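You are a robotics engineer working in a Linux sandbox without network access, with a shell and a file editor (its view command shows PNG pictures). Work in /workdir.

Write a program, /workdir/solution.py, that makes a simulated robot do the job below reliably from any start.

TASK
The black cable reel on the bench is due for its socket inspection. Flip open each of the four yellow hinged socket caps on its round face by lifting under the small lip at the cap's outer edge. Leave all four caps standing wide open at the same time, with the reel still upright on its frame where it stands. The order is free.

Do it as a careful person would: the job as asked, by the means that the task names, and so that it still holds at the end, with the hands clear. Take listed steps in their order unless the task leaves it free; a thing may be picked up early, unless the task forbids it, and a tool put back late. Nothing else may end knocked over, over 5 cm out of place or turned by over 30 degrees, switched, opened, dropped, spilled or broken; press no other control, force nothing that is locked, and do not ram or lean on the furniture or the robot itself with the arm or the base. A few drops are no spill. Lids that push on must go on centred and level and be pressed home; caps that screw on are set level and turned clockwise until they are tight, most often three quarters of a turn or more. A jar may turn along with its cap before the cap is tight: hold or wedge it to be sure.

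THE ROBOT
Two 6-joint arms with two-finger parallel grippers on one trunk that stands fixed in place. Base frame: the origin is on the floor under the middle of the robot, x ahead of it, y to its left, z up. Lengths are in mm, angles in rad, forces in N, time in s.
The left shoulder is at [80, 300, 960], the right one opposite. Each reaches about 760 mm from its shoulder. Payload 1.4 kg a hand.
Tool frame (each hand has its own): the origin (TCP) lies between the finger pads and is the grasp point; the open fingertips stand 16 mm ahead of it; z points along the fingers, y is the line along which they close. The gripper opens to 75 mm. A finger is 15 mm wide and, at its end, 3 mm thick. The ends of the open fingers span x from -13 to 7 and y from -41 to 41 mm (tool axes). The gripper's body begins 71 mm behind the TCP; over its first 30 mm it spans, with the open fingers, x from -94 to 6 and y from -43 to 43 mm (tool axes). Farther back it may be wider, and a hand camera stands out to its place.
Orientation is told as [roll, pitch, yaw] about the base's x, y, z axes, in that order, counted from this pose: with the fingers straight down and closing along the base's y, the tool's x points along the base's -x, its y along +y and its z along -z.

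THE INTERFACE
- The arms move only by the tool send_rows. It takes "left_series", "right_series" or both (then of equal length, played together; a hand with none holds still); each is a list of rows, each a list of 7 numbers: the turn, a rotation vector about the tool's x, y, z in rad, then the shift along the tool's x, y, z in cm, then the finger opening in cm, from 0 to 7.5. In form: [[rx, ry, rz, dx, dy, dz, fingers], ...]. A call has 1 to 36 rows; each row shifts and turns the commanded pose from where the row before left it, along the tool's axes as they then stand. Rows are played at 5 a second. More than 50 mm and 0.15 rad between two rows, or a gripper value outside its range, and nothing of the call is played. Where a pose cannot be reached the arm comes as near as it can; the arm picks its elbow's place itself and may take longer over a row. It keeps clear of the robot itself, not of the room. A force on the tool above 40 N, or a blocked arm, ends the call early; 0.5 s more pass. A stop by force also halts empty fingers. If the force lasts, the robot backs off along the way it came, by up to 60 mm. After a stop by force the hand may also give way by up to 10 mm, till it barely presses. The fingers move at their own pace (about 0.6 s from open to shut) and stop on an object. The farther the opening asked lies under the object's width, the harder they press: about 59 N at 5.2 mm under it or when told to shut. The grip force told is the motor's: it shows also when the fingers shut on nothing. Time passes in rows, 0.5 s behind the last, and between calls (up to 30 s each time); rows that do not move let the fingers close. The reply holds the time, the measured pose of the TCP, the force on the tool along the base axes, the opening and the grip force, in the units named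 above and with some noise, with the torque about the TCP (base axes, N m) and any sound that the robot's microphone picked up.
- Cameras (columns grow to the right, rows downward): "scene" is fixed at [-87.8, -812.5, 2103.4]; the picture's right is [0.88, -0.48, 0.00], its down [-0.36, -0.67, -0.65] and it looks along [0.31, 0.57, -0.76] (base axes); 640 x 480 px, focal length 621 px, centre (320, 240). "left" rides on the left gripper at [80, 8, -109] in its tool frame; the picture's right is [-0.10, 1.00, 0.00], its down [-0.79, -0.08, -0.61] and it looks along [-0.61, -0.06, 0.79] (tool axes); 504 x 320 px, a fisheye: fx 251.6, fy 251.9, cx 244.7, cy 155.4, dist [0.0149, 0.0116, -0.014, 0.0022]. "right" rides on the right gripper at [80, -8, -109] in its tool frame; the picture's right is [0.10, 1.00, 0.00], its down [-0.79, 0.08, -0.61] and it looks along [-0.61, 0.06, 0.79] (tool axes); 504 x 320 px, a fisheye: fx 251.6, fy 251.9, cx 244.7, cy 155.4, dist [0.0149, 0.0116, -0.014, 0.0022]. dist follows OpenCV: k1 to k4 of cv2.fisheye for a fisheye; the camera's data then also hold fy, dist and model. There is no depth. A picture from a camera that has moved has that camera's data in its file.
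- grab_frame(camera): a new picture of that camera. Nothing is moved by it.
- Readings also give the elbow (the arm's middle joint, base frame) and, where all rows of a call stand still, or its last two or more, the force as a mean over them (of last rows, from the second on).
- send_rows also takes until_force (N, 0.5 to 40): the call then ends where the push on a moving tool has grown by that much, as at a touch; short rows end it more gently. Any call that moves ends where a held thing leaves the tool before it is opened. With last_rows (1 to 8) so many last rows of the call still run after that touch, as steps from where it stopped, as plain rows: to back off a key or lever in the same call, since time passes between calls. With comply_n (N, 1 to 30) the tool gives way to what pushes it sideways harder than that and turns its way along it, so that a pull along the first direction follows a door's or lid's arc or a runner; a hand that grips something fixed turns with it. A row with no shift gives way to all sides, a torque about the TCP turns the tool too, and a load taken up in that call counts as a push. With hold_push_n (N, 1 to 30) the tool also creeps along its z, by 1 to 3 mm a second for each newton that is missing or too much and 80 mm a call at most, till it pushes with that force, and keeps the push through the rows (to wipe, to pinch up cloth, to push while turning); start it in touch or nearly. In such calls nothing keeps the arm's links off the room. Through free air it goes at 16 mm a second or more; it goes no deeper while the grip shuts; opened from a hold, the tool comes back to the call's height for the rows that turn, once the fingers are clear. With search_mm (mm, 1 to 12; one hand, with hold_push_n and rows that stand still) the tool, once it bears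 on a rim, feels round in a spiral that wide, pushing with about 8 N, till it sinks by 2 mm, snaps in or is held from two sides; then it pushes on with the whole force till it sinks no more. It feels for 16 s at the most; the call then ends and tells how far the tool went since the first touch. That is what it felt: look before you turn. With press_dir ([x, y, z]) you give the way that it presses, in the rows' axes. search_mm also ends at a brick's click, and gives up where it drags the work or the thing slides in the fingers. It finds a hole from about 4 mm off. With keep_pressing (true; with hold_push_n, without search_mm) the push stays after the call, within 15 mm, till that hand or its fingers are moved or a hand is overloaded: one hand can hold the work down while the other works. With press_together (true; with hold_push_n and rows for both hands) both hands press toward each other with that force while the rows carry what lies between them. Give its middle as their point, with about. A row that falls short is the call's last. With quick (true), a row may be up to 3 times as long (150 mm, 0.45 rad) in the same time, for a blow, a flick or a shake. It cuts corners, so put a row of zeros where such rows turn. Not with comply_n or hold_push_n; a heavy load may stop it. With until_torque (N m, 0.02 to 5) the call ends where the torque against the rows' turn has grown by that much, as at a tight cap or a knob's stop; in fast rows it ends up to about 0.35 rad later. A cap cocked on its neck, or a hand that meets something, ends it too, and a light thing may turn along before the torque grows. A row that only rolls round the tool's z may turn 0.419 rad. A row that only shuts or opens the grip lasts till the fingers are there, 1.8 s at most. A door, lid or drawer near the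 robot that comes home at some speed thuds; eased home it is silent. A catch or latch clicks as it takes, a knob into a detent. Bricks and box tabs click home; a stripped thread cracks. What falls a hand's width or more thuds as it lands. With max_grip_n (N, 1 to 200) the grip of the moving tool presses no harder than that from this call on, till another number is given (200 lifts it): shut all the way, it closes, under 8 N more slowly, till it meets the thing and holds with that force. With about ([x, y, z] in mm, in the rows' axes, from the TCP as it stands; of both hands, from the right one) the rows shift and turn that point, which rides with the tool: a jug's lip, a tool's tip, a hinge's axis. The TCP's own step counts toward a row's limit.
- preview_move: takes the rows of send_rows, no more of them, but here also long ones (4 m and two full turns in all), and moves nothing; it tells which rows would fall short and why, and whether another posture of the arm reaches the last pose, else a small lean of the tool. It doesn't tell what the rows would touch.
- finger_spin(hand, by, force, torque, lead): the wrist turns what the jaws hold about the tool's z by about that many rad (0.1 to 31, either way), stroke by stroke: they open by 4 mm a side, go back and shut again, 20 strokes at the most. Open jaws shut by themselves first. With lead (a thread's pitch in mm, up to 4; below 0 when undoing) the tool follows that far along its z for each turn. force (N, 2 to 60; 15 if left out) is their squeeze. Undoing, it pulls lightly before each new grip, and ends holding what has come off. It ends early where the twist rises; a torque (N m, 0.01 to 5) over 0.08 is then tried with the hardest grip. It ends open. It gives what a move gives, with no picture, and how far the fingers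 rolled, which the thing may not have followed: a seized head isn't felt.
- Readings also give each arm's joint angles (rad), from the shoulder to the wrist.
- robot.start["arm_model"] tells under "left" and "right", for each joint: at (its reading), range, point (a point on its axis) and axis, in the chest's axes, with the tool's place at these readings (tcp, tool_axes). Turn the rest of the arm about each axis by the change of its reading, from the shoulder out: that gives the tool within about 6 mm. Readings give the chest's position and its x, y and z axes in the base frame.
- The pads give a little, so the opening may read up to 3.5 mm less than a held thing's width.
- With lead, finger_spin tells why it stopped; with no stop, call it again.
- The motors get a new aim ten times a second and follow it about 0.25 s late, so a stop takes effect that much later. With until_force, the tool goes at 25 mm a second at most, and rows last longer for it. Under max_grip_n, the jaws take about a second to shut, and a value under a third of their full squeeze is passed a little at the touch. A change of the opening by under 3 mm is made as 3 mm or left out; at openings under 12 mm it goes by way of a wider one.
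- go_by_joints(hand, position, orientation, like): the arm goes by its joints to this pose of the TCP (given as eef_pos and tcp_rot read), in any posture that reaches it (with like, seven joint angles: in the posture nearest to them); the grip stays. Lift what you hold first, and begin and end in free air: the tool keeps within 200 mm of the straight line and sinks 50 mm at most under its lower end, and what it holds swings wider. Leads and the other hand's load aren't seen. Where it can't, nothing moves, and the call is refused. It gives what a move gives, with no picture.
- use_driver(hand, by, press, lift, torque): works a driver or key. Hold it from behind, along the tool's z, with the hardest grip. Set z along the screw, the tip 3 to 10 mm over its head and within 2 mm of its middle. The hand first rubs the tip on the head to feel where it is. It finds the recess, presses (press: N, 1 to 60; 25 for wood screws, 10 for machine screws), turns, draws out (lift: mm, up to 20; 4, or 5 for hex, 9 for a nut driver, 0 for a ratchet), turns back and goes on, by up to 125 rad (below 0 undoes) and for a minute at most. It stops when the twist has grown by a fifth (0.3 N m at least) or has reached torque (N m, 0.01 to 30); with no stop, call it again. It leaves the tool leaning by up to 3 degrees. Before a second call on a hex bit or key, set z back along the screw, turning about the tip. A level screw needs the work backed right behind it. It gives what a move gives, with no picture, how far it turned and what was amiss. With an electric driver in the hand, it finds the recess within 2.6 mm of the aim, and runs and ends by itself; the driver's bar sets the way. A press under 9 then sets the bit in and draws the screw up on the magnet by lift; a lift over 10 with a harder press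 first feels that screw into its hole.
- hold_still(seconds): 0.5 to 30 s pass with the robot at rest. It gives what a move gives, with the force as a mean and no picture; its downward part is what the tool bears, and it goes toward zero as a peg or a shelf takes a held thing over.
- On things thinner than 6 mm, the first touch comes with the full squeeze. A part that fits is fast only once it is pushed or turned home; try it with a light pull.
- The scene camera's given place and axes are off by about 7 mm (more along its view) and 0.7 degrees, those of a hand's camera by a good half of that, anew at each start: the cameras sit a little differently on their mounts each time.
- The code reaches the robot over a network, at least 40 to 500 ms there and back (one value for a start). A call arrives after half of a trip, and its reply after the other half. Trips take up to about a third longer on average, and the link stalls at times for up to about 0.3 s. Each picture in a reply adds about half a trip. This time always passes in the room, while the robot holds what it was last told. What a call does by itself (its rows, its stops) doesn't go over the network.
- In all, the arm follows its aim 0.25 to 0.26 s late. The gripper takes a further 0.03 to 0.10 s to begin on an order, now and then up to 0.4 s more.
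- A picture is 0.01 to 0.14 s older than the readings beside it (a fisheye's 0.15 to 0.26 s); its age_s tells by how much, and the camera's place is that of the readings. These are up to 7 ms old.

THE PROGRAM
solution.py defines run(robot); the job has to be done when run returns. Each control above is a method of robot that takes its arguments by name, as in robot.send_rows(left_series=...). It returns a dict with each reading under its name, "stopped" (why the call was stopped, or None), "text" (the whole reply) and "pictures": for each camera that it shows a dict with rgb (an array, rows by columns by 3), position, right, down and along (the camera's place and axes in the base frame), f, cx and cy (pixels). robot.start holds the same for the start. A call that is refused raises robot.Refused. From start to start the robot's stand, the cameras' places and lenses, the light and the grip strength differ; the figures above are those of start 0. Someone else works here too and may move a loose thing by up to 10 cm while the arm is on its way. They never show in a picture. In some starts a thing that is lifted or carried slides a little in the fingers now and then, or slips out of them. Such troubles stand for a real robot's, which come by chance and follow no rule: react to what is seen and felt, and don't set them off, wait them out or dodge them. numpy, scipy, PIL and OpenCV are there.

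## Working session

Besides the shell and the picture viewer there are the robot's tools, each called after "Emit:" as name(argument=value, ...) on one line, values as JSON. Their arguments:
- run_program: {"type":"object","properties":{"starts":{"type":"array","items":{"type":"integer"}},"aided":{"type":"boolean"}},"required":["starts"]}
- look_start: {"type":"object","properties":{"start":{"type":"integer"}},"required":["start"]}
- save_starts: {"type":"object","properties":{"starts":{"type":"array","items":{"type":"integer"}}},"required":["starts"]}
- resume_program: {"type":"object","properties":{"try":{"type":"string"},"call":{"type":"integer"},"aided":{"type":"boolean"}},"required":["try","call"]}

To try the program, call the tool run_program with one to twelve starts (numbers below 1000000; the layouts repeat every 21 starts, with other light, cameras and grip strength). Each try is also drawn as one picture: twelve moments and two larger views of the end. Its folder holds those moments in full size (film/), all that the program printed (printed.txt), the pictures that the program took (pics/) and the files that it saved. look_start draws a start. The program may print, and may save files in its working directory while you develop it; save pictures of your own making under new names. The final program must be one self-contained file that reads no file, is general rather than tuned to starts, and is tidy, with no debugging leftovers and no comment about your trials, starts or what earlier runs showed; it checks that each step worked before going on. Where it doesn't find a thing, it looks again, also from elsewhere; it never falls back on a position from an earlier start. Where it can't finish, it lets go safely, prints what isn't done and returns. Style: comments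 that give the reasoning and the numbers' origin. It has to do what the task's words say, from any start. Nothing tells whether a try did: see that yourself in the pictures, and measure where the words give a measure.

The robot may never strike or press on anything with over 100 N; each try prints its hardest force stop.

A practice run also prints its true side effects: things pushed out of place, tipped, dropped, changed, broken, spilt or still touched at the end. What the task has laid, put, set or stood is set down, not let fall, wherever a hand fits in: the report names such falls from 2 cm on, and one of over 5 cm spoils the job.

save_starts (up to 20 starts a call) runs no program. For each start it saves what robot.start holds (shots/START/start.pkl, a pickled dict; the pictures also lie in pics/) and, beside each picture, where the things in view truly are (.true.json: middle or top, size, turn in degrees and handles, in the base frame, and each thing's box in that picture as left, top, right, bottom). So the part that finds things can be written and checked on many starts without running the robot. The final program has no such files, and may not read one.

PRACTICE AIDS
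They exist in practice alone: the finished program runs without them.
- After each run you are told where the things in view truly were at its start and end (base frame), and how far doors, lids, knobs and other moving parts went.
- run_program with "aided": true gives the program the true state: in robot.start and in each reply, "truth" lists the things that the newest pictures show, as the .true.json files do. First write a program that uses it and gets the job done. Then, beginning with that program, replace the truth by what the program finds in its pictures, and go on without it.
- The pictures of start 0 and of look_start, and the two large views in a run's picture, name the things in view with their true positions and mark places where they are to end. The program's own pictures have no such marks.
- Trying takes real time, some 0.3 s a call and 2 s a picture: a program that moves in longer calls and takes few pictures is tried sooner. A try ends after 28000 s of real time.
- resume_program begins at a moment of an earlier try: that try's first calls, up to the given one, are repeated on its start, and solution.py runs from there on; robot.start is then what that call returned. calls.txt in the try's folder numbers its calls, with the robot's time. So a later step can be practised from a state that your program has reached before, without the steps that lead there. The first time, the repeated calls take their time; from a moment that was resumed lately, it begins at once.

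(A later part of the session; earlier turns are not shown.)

```bash
cd /workdir && ls -la . tools runs && cat tools/lib.py
```

```text
.:
total 52
drwxr-xr-x  8 agent agent  4096 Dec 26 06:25 .
drwxr-xr-x 22 root  root   4096 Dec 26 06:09 ..
drwxr-xr-x  2 agent agent  4096 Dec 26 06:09 pics
drwxr-xr-x 16 agent agent  4096 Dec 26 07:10 runs
drwxr-xr-x 26 agent agent  4096 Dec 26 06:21 shots
-rw-r--r--  1 agent agent 18113 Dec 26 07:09 solution.py
drwxr-xr-x  3 agent agent  4096 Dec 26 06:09 start0
drwxr-xr-x  2 agent agent  4096 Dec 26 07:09 tools
drwxr-xr-x  2 agent agent  4096 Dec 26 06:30 view

runs:
total 64
drwxr-xr-x 16 agent agent 4096 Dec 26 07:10 .
drwxr-xr-x  8 agent agent 4096 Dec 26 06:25 ..
drwxr-xr-x  4 agent agent 4096 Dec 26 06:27 003_start0
drwxr-xr-x  4 agent agent 4096 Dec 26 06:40 004_start0
drwxr-xr-x  4 agent agent 4096 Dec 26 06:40 004_start1
drwxr-xr-x  4 agent agent 4096 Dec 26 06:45 005_start1
drwxr-xr-x  4 agent agent 4096 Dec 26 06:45 005_start16
drwxr-xr-x  4 agent agent 4096 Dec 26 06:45 005_start19
drwxr-xr-x  4 agent agent 4096 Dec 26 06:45 005_start2
drwxr-xr-x  4 agent agent 4096 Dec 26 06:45 005_start3
drwxr-xr-x  4 agent agent 4096 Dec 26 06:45 005_start5
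drwxr-xr-x  4 agent agent 4096 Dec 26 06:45 005_start7
drwxr-xr-x  4 agent agent 4096 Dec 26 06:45 005_start9
drwxr-xr-x  4 agent agent 4096 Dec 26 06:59 006_start0
drwxr-xr-x  4 agent agent 4096 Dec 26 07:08 007_start0
drwxr-xr-x  4 agent agent 4096 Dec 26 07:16 008_start0

tools:
total 132
drwxr-xr-x 2 agent agent  4096 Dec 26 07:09 .
drwxr-xr-x 8 agent agent  4096 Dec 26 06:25 ..
-rw-r--r-- 1 agent agent  1247 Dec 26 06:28 cam.py
-rw-r--r-- 1 agent agent  1305 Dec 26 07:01 dbg.py
-rw-r--r-- 1 agent agent  2300 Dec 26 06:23 e1.py
-rw-r--r-- 1 agent agent  1565 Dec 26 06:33 e2.py
-rw-r--r-- 1 agent agent   709 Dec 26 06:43 e3.py
-rw-r--r-- 1 agent agent   795 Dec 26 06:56 e4.py
-rw-r--r-- 1 agent agent   996 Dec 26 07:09 e5.py
-rw-r--r-- 1 agent agent  2195 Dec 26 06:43 exp_head.py
-rw-r--r-- 1 agent agent  1567 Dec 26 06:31 finger.py
-rw-r--r-- 1 agent agent  2726 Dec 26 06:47 fitfinger.py
-rw-r--r-- 1 agent agent  1390 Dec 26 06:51 fitfinger2.py
-rw-r--r-- 1 agent agent  4377 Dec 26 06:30 fitshape.py
-rw-r--r-- 1 agent agent  1626 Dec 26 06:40 fric.py
-rw-r--r-- 1 agent agent   779 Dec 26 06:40 fric2.py
-rw-r--r-- 1 agent agent  1633 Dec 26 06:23 kin.py
-rw-r--r-- 1 agent agent 14432 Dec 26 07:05 lib.py
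-rw-r--r-- 1 agent agent   514 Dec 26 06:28 mont.py
-rw-r--r-- 1 agent agent   908 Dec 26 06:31 overlay.py
-rw-r--r-- 1 agent agent  1065 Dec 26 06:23 reach.py
-rw-r--r-- 1 agent agent  1381 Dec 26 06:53 reach2.py
-rw-r--r-- 1 agent agent  1504 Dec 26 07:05 reach3.py
-rw-r--r-- 1 agent agent   996 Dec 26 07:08 reach4.py
-rw-r--r-- 1 agent agent   574 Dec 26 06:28 rect.py
-rw-r--r-- 1 agent agent   798 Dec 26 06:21 summ.py
-rw-r--r-- 1 agent agent   891 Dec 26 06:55 t1.py
-rw-r--r-- 1 agent agent   977 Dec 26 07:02 t2.py
-rw-r--r-- 1 agent agent  2685 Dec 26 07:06 xh.py
import cv2
import numpy as np
from scipy.ndimage import map_coordinates
from scipy.optimize import least_squares
from scipy.spatial.transform import Rotation

# ---------------------------------------------------------------- geometry
def turn(vector):
    return Rotation.from_rotvec(vector).as_matrix()

def unit(v):
    v = np.asarray(v, float)
    return v / np.linalg.norm(v, axis=-1, keepdims=True)

def pose(rotation=np.eye(3), position=(0, 0, 0)):
    result = np.eye(4)
    result[:3, :3], result[:3, 3] = rotation, position
    return result

def apply(transform, points):
    return np.asarray(points, float) @ transform[:3, :3].T + transform[:3, 3]

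def axes(z, x):
    z = unit(z)
    x = unit(np.asarray(x, float) - z * np.dot(x, z))
    return np.c_[x, np.cross(z, x), z]

def turn_between(a, b):
    return Rotation.from_matrix(b[:3, :3] @ a[:3, :3].T).as_rotvec()

inv = np.linalg.inv
TOOL_DOWN = np.diag([-1.0, 1.0, -1.0])

# ---------------------------------------------------------------- shapes
HINGE = 20.0
PLATE = np.array([(u, s * t, z) for u, t in ((6.2, 0), (34.4, 30.3), (60.7, 28.2), (74.8, 0))
                  for s in ((1, -1) if t else (1,)) for z in (-0.4, 3.0)])
LIP = np.array([(u, t, z) for u in (67.6, 78.8) for t in (-8, 8) for z in (2.6, 8.3)])
FINGERTIP = np.array([(5, 0, 16), (5, 2.2, 16), (6, 0, 15), (6, 2.4, 15), (-5.3, 0, 16), (-5.3, 2.2, 16),
                      (6, 0, -8), (6, 6.5, -8), (-12.5, 0, 8.4), (-26, 0, -8), (-26, 6, -8)])
FINGER = np.vstack([FINGERTIP, [(x, y, -55) for x in (7, -65) for y in (0, 26)]])

SURROUND = np.array([(r * np.cos(a), r * np.sin(a), z) for r, z in ((95, 0), (55, 65)) for a in np.arange(12) * np.pi / 6])

def cap_frame(cap):
    return pose(turn([0, 0, cap * np.pi / 2]))

def cap_solids(cap, angle):
    swing = cap_frame(cap) @ pose(turn([0, -np.radians(angle), 0]), (HINGE, 0, 0))
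    return [apply(swing, part - (HINGE, 0, 0)) for part in (PLATE, LIP)]

def finger_solids(shape, opening):
    return [(shape + (0, opening / 2, 0)) * (1, side, 1) for side in (1, -1)]

# ---------------------------------------------------------------- pictures
def lens(picture, angle):
    return angle * (1 + sum(k * angle ** (2 * i + 2) for i, k in enumerate(picture["dist"])))

def to_pixels(picture, points):
    radius = np.hypot(points[..., 0], points[..., 1]) + 1e-9
    scale = lens(picture, np.arctan2(radius, points[..., 2])) / radius
    return points[..., :2] * scale[..., None] * (picture["f"], picture["fy"]) + (picture["cx"], picture["cy"])

def to_rays(picture, pixels):
    flat = (pixels - (picture["cx"], picture["cy"])) / (picture["f"], picture["fy"])
    radius = np.linalg.norm(flat, axis=-1, keepdims=True) + 1e-9
    angle = radius
    for _ in range(8):
        angle = angle * radius / lens(picture, angle)
    return np.concatenate([flat * np.sin(angle) / radius, np.cos(angle)], -1)

def camera_pose(picture):
    rotation = Rotation.from_matrix(np.c_[picture["right"], picture["down"], picture["along"]])
    return pose(rotation.as_matrix(), picture["position"])

def outline(mask, level, least_step):
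    contours, _ = cv2.findContours(mask.astype(np.uint8), cv2.RETR_LIST, cv2.CHAIN_APPROX_NONE)
    if not contours:
        return np.zeros((0, 2))
    points = np.vstack([c[:, 0] for c in contours])
    points = points[((points > 3) & (points < np.array(mask.shape[::-1]) - 4)).all(1)]
    down, right = np.gradient(cv2.GaussianBlur(mask.astype(np.float32), (0, 0), 1.5))
    normals = -unit(np.c_[right[points[:, 1], points[:, 0]], down[points[:, 1], points[:, 0]]] + 1e-9)
    steps = np.arange(-2.5, 3.6, 0.25)
    probes = points[:, None] + normals[:, None] * steps[:, None]
    profile = map_coordinates(level, [probes[..., 1], probes[..., 0]], order=1)
    inside, outside = profile[:, :3].mean(1), profile[:, -3:].mean(1)
    sharp = inside - outside > least_step
    share = np.clip((profile[sharp] - outside[sharp, None]) / (inside - outside)[sharp, None], 0, 1)
    return points[sharp] + normals[sharp] * (steps[0] - 0.125 + 0.25 * share.sum(1))[:, None]

def silhouette(solid, to_camera):
    corners = apply(to_camera, solid)
    flat = corners[:, :2] / np.maximum(corners[:, 2:], 1)
    return corners[cv2.convexHull(flat.astype(np.float32), returnPoints=False)[:, 0]]

def off_outline(rays, solids, to_camera):
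    distances = []
    for solid in solids:
        hull = silhouette(solid, to_camera)
        distances.append((rays @ unit(np.cross(np.roll(hull, -1, 0), hull)).T).max(1))
    return 250 * np.min(distances, 0)

def fit_fingers(picture, opening, mount):
    grey = cv2.cvtColor(picture["rgb"], cv2.COLOR_RGB2GRAY)
    solids = finger_solids(FINGERTIP, opening)
    edges = []
    for solid in solids:
        x, y = to_pixels(picture, apply(inv(mount), solid[0])).astype(int) - (35, 28)
        patch = grey[y:y + 75, x:x + 70]
        _, dark = cv2.threshold(cv2.GaussianBlur(patch, (0, 0), 0.7), 0, 1, cv2.THRESH_BINARY_INV + cv2.THRESH_OTSU)
        dark = cv2.morphologyEx(dark, cv2.MORPH_OPEN, np.ones((3, 3), np.uint8))
        _, labels, stats, _ = cv2.connectedComponentsWithStats(dark)
        if len(stats) < 2:
            return None
        points = outline(labels == 1 + np.argmax(stats[1:, 4]), -patch.astype(float), 25)
        if len(points) < 40:
            return None
        edges.append(points[points[:, 1] < points[:, 1].min() + 26] + (x, y))
    rays = to_rays(picture, np.vstack(edges))

    def shifted(x):
        return mount @ pose(turn([0, 0, x[3] / 100]), x[:3])

    def misfit(x):
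        return off_outline(rays, solids, inv(shifted(x)))

    x = np.zeros(4)
    for scale in (20, 3, 0.5):
        x = least_squares(misfit, x, loss="cauchy", f_scale=scale).x
    return shifted(x), x, np.mean(np.abs(misfit(x)) < 0.6), len(rays)

def paint(picture, solids, to_camera):
    canvas = np.zeros(picture["rgb"].shape[:2], np.uint8)
    for solid in solids:
        hull = silhouette(solid, to_camera)
        border = np.linspace(hull, np.roll(hull, -1, 0), 3, endpoint=False, axis=1).reshape(-1, 3)
        cv2.fillPoly(canvas, [np.round(to_pixels(picture, border) * 16).astype(np.int32)], 1, shift=4)
    return canvas > 0

def face_solids(angles):
    return [solid for cap, angle in enumerate(angles) for solid in cap_solids(cap, angle)]

class Sight:
    def __init__(self, picture, camera, fingers, to_camera):
        self.picture, self.camera = picture, camera
        red, green, blue = np.moveaxis(picture["rgb"].astype(np.float32), -1, 0)
        level = np.minimum(red, 1.25 * green) - blue
        red, green, blue, smooth = (cv2.GaussianBlur(c, (0, 0), 0.8) for c in (red, green, blue, level))
        self.free = cv2.dilate(paint(picture, fingers, to_camera).astype(np.uint8), np.ones((7, 7))) == 0
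        self.pure = (green - 2 * blue > 40) & (blue < 0.3 * green) & (green > 0.62 * red) & (green < red) & self.free
        full = np.percentile(smooth[self.pure], 80) if self.pure.sum() > 100 else 255
        self.other = (smooth < 0.15 * full) & self.free
        edges = outline(smooth > 0.33 * full, level, 0.2 * full)
        column, row = np.round(edges).astype(int).T
        self.edges = edges[self.free[row, column]]
        self.rays = to_rays(picture, self.edges)

    def mismatch(self, face, angles):
        to_camera = inv(self.camera) @ face
        caps = paint(self.picture, face_solids(angles), to_camera)
        around = paint(self.picture, [SURROUND], to_camera)
        wrong = np.sum(caps & self.other) + np.sum(around & ~caps & self.pure)
        return wrong / (np.sum(around & self.free & (caps | self.pure)) + 1)

    def scan(self, face, angles, cap):
        trials = np.tile(np.array(angles, float), (21, 1)); trials[:, cap] = np.arange(0, 101, 5)
        return trials[np.argmin([self.mismatch(face, t) for t in trials])]

    def fit(self, face, angles, free=(), gates=(20, 6, 2)):
        angles = np.array(angles, float); free = list(free)
        start = inv(self.camera) @ face

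        def state(x):
            now = angles.copy(); now[free] += x[6:]
            return start @ pose(turn(x[:3] / 60), x[3:6]), now

        def misfit(x, rays):
            to_camera, now = state(x)
            return off_outline(rays, face_solids(now), to_camera)
        x = np.zeros(6 + len(free))
        for gate in gates:
            rays = self.rays[np.abs(misfit(x, self.rays)) < gate]
            x = least_squares(lambda x: np.r_[misfit(x, rays), x * 0.05], x, loss="cauchy", f_scale=gate / 4, max_nfev=25, xtol=1e-3, ftol=1e-4).x
        to_camera, now = state(x)
        r = np.abs(misfit(x, self.rays))
        face = self.camera @ to_camera
        return face, now, self.mismatch(face, now), np.sum(r < 1)

    def search(self):
        merged = cv2.morphologyEx(self.pure.astype(np.uint8), cv2.MORPH_CLOSE, np.ones((15, 15), np.uint8))
        count, labels, stats, centres = cv2.connectedComponentsWithStats(merged)
        best = None
        for i in 1 + np.argsort(-stats[1:, 4])[:2]:
            area = np.sum(self.pure & (labels == i))
            if area < 600: continue
            ray = self.camera[:3, :3] @ to_rays(self.picture, centres[i])
            distance = self.picture["f"] * np.sqrt(11500 * 0.9 / area)
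            for spin in np.radians([-30, 0, 30]):
                guess = pose(axes([-1, 0, 0], [0, 0, 1]) @ turn([0, 0, spin]), self.camera[:3, 3] + ray * distance)
                found = self.fit(guess, np.zeros(4))
                if best is None or found[2] < best[2]:
                    best = found
        return best

# ---------------------------------------------------------------- arms
class Trouble(Exception):
    pass

JOINT_LAG = np.array([3, 9, 8, 4, 4, 4]) / 1000

class Chain:
    def __init__(self, start, side):
        model = start["arm_model"][side]
        chest = pose(np.array(start["chest axes"]).T, start["chest position"])
        limits = np.array(model["range"], float)
        self.used = limits[:, 1] > limits[:, 0]
        self.low, self.high = limits[self.used].T
        self.zero = np.array(model["at"], float)[self.used]
        self.points = apply(chest, model["point"])[self.used]
        self.axes = unit(np.array(model["axis"])[self.used] @ chest[:3, :3].T)
        self.tool = chest @ pose(Rotation.from_matrix(np.array(model["tool_axes"]).T).as_matrix(), model["tcp"])

    def forward(self, joints):
        so_far, points, directions = np.eye(4), [], []
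        for point, axis, rotation in zip(self.points, self.axes, turn(self.axes * (joints - self.zero)[:, None])):
            points.append(apply(so_far, point))
            directions.append(so_far[:3, :3] @ axis)
            so_far = so_far @ pose(rotation, point - rotation @ point)
        tool = so_far @ self.tool
        return tool, np.vstack([np.cross(directions, tool[:3, 3] - points).T / 200, np.transpose(directions)])

    def inverse(self, goal, joints):
        for _ in range(30):
            tool, jacobian = self.forward(joints)
            error = np.r_[(goal[:3, 3] - tool[:3, 3]) / 200, turn_between(tool, goal)]
            if np.linalg.norm(error) < 2e-4:
                return joints
            step = np.linalg.solve(jacobian.T @ jacobian + 1e-3 * np.eye(6), jacobian.T @ error)
            joints = np.clip(joints + step * min(1, 0.4 / np.abs(step).max()), self.low, self.high)
        return None

    def room(self, joints):
        return -1.0 if joints is None else np.minimum(joints - self.low, self.high - joints).min()

def between(start, goal, step):
    shift, spin = goal[:3, 3] - start[:3, 3], turn_between(start, goal)
    count = int(max(1, np.ceil(np.linalg.norm(shift) / step), np.ceil(np.linalg.norm(spin) / 0.1)))
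    return [pose(turn(spin * share) @ start[:3, :3], start[:3, 3] + shift * share) for share in np.arange(1, count + 1) / count]

class Hand:
    def __init__(self, robot, side):
        self.robot, self.side = robot, side
        self.chain = Chain(robot.start, side)
        self.read(robot.start)
        self.aim, self.opening = self.pose, 75.0
        self.mount = inv(self.pose) @ camera_pose(robot.start["pictures"][side])

    def read(self, reply):
        side = self.side
        self.pose = pose(Rotation.from_euler("xyz", reply[side + "_tcp_rot"]).as_matrix() @ TOOL_DOWN, reply[side + "_eef_pos"])
        self.width, self.force = reply[side + "_width"], np.array(reply[side + "_wrist_force"])
        self.joints = np.array(reply[side + "_joint angles"])[self.chain.used]
        self.reply = reply

    def jump(self, goal):
        orientation = Rotation.from_matrix(goal[:3, :3] @ TOOL_DOWN).as_euler("xyz")
        self.read(self.robot.go_by_joints(hand=self.side, position=goal[:3, 3].tolist(), orientation=orientation.tolist()))
        self.aim = goal

    def send(self, aims, **options):
        rows = []
        for goal in aims:
            for aim in between(self.aim, goal, 45):
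                row = inv(self.aim) @ aim
                rows.append([*Rotation.from_matrix(row[:3, :3]).as_rotvec().tolist(), *(row[:3, 3] / 10).tolist(), self.opening / 10])
                self.aim = aim
        for i in range(0, len(rows), 36):
            self.read(self.robot.send_rows(**{self.side + "_series": rows[i:i + 36]}, **options))
            if self.reply["stopped"]:
                self.aim = self.pose
                return False
        return True

    def move(self, *goals, step=25.0, **options):
        path = [self.pose]
        for goal in goals:
            path += between(path[-1], goal, step)
        aims, last = [], self.chain.inverse(self.pose, self.joints)
        first = last
        for place in path[1:]:
            joints = None if last is None else self.chain.inverse(place, last)
            if joints is None:
                raise Trouble("a pose is out of reach")
            way = joints - last
            aimed = joints + JOINT_LAG * np.clip(way / 0.001, -1, 1)
            aims.append(self.chain.forward(aimed)[0])
            last = joints
        ok = self.send(aims, **options)
        self.note = (first, joints, way, aimed, self.chain.inverse(self.pose, self.joints))
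        return ok

    def picture(self):
        self.grabbed = self.robot.grab_frame(camera=self.side)
        return self.grabbed["pictures"][self.side]

    def look(self):
        return Sight(self.picture(), self.pose @ self.mount, finger_solids(FINGER, self.width), inv(self.mount))
```

```bash
cd /workdir && cat tools/xh.py && echo ------------------ && cat tools/e5.py && echo ------------------ && cat tools/dbg.py && echo ---- && cat tools/mont.py
```

```text
# ---------------------------------------------------------------- experiment helpers
import pickle
np.set_printoptions(precision=1,suppress=True,linewidth=200)
LOG=open('log.txt','w'); NOTES=[]
def log(*a): print(*a,file=LOG,flush=True)
def truth(reply):
    d={t['name']:t for t in reply.get('truth',[])}
    return [d.get(f'cable reel {k} socket flap',{}).get('now') for k in ('first','fourth','third','second')]+[d.get('cable reel drum',{}).get('now')]+[d.get('cable reel',{}).get('centre')]
def prepare(h):
    sg=1 if h.side=='left' else -1
    up=h.aim.copy(); up[0,3]-=15; up[2,3]=1030; h.send(between(h.aim,up,25))
    h.jump(pose(axes([1,0,-.5],[0,0,-1]),(340,sg*280,1120)))
    h.move(pose(axes([1,0,-.2],[0,0,-1]),(340,sg*280,1120)))
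    m,x,q,n=fit_fingers(h.picture(),h.width,h.mount); log(h.side,'fingers',x,q,n); h.mount=m
def park(h):
    sg=1 if h.side=='left' else -1
    h.move(pose(axes([1,0,-.6],[0,0,-1]),(340,sg*280,1120)),step=40)
def survey(h):
    sg=1 if h.side=='left' else -1
    h.move(pose(axes([1,-sg*.2,-.6],[0,0,-1]),(380,80+sg*120,1130)),step=40)
    F,a,q,n=h.look().search(); log('search',F[:3,3],F[:3,0],q,n); return F
class Pry:
    def __init__(s,h,F,angles,k,th,psi,w):
        s.h,s.F,s.k,s.angles=h,F,k,angles; sign=-np.sign((F@cap_frame(k))[2,1]); s.th=th=np.radians(th); psi=np.radians(psi)
        z=np.array([-np.sin(th),0,-np.cos(th)]); x=np.array([0,sign,0.]); s.R=axes(z*np.cos(psi)+x*np.sin(psi),x)
        s.tip=np.array([0.5 if abs(psi)<.1 else (-4 if psi>0 else 4),np.sign(s.R[0,1])*w/2,16]); h.opening=w
    def goal(s,u,z,t=0): return s.F@cap_frame(s.k)@pose(s.R,np.array([u,t,z])-s.R@s.tip)
    def at(s,P=None): return apply(inv(s.F@cap_frame(s.k))@(s.h.pose if P is None else P),s.tip)
    def look(s,tag='',free=False):
        before=s.at(); S=s.h.look(); a=S.scan(s.F,s.angles,s.k) if free else s.angles
        s.F,a,q,n=S.fit(s.F,a,[s.k] if free else []); s.angles[:]=a
        log(f'{tag:8s} LOOK tip',s.at(),'was',before,'rot',np.degrees(turn_between(s.goal(0,0),s.h.pose)),f'q {q:.3f} {n}',s.angles,truth(s.h.grabbed))
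    def show(s,tag='',goal=None):
        C=(s.F@cap_frame(s.k))[:3,:3]
        log(f'{tag:8s} goal',goal,'tip',s.at(),'aim',s.at(s.h.aim),'F',C.T@s.h.force,s.h.reply['stopped'] or '',[l for l in s.h.reply['text'].split('\n') if 'sound' in l or 'reach' in l or 'click' in l] or '')
    def go(s,*pts,tag='',**k):
        r=s.h.move(*[s.goal(*p) for p in pts],**k); NOTES.append((s.h.side,tag,s.h.note)); s.show(tag,np.array(pts[-1],float)); return r
    def up(s,u,z,h): return u+h*np.tan(s.th),z+h
def arc(phi,r,z=0): p=np.radians(phi); return 20+r*np.cos(p)-z*np.sin(p), r*np.sin(p)+z*np.cos(p)
------------------
def cap(h,F,angles,k,th,psi,w):
    log('=== cap',k,h.side,th,psi,w); p=Pry(h,F,angles,k,th,psi,w)
    p.go((80,65),tag="free",step=40); p.look()
    p.go(p.up(80,0,30),tag='free'); p.look()
    p.go(p.up(83,0,10),tag='free',step=10); p.look()
    p.go(p.up(83,0,10),tag='free',step=10); p.look()
    p.go((82.5,-1),tag='land',step=5); p.look()
    p.go((81,-2.5),tag='land2',step=5); p.look()
    p.go((70,-2),tag='in',step=4); p.look(free=True)
    for phi in (5,15,30,50,75,98):
        p.go(arc(phi,44),tag=f'arc{phi}',step=6); p.look(free=True)
    p.go((45,48),tag='back',step=10); p.go((60,85),tag='free'); p.look(free=True)
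    return p.F
def run(robot):
    L=Hand(robot,'left'); R=Hand(robot,'right'); prepare(L); prepare(R); F=survey(L); angles=np.zeros(4)
    try:
        F=cap(L,F,angles,2,20,35,75)
        F=cap(L,F,angles,0,30,10,50)
        F=cap(L,F,angles,1,45,0,45); park(L)
        F=cap(R,F,angles,3,45,5,45); park(R)
    finally: pickle.dump(NOTES,open('notes.pkl','wb'))
------------------
import sys,glob; sys.path.insert(0,'tools')
from cam import load
from lib import *
from PIL import Image
np.set_printoptions(precision=1,suppress=True,linewidth=200)
def draw(p,to_cam,solids,E=(),sc=3,im=None,col=(255,0,255)):
    if im is None: im=cv2.resize((255*(p['rgb']/255.)**0.8).astype(np.uint8),None,fx=sc,fy=sc,interpolation=cv2.INTER_CUBIC)
    for V in solids:
        V=apply(to_cam,V); h=cv2.convexHull((V[:,:2]/V[:,2:]).astype(np.float32),returnPoints=False)[:,0]
        pts=np.vstack([np.linspace(a,b,6) for a,b in zip(V[h],V[np.roll(h,-1)])])
        cv2.polylines(im,[(((to_pixels(p,pts)+.5)*sc-.5)*16).astype(np.int32)],True,col,1,cv2.LINE_AA,4)
    for e in E: cv2.circle(im,(int((e[0]+.5)*sc),int((e[1]+.5)*sc)),1,(0,255,255),-1)
    return im
def allsolids(a): return [s for k in range(4) for s in cap_solids(k,a[k])]
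def grid(ims,c,out='view/a.png'):
    ims=list(ims)+[np.zeros_like(ims[0])]*(-len(ims)%c)
    Image.fromarray(np.vstack([np.hstack(ims[i:i+c]) for i in range(0,len(ims),c)])).save(out)
def mount0(side):
    s=1 if side=='left' else -1
    A=np.array([[-0.0974*s,0.9952,0],[-0.7876,-0.0771*s,-0.6114],[-0.6085,-0.0596*s,0.7913]]).T
    return pose(Rotation.from_matrix(A).as_matrix(),(80.1,7.9*s,-108.8))
TRUEF=pose(axes([-1,0,0],[0,-.264,.965]),(561,79.7,1052.3))
----
import sys,glob
from PIL import Image, ImageDraw
# mont.py out cols scale files...
out,cols,sc=sys.argv[1],int(sys.argv[2]),float(sys.argv[3]); fs=sys.argv[4:]
W,H=int(504*sc),int(320*sc)
im=Image.new('RGB',(W*cols,H*((len(fs)+cols-1)//cols)))
for i,f in enumerate(fs):
    a=Image.open(f).convert('RGB'); s=min(W/a.width,H/a.height); a=a.resize((int(a.width*s),int(a.height*s)),Image.LANCZOS)
    ImageDraw.Draw(a).text((5,5),f.split('/')[-1],fill=(0,255,0))
    im.paste(a,(W*(i%cols),H*(i//cols)))
im.save(out)
```

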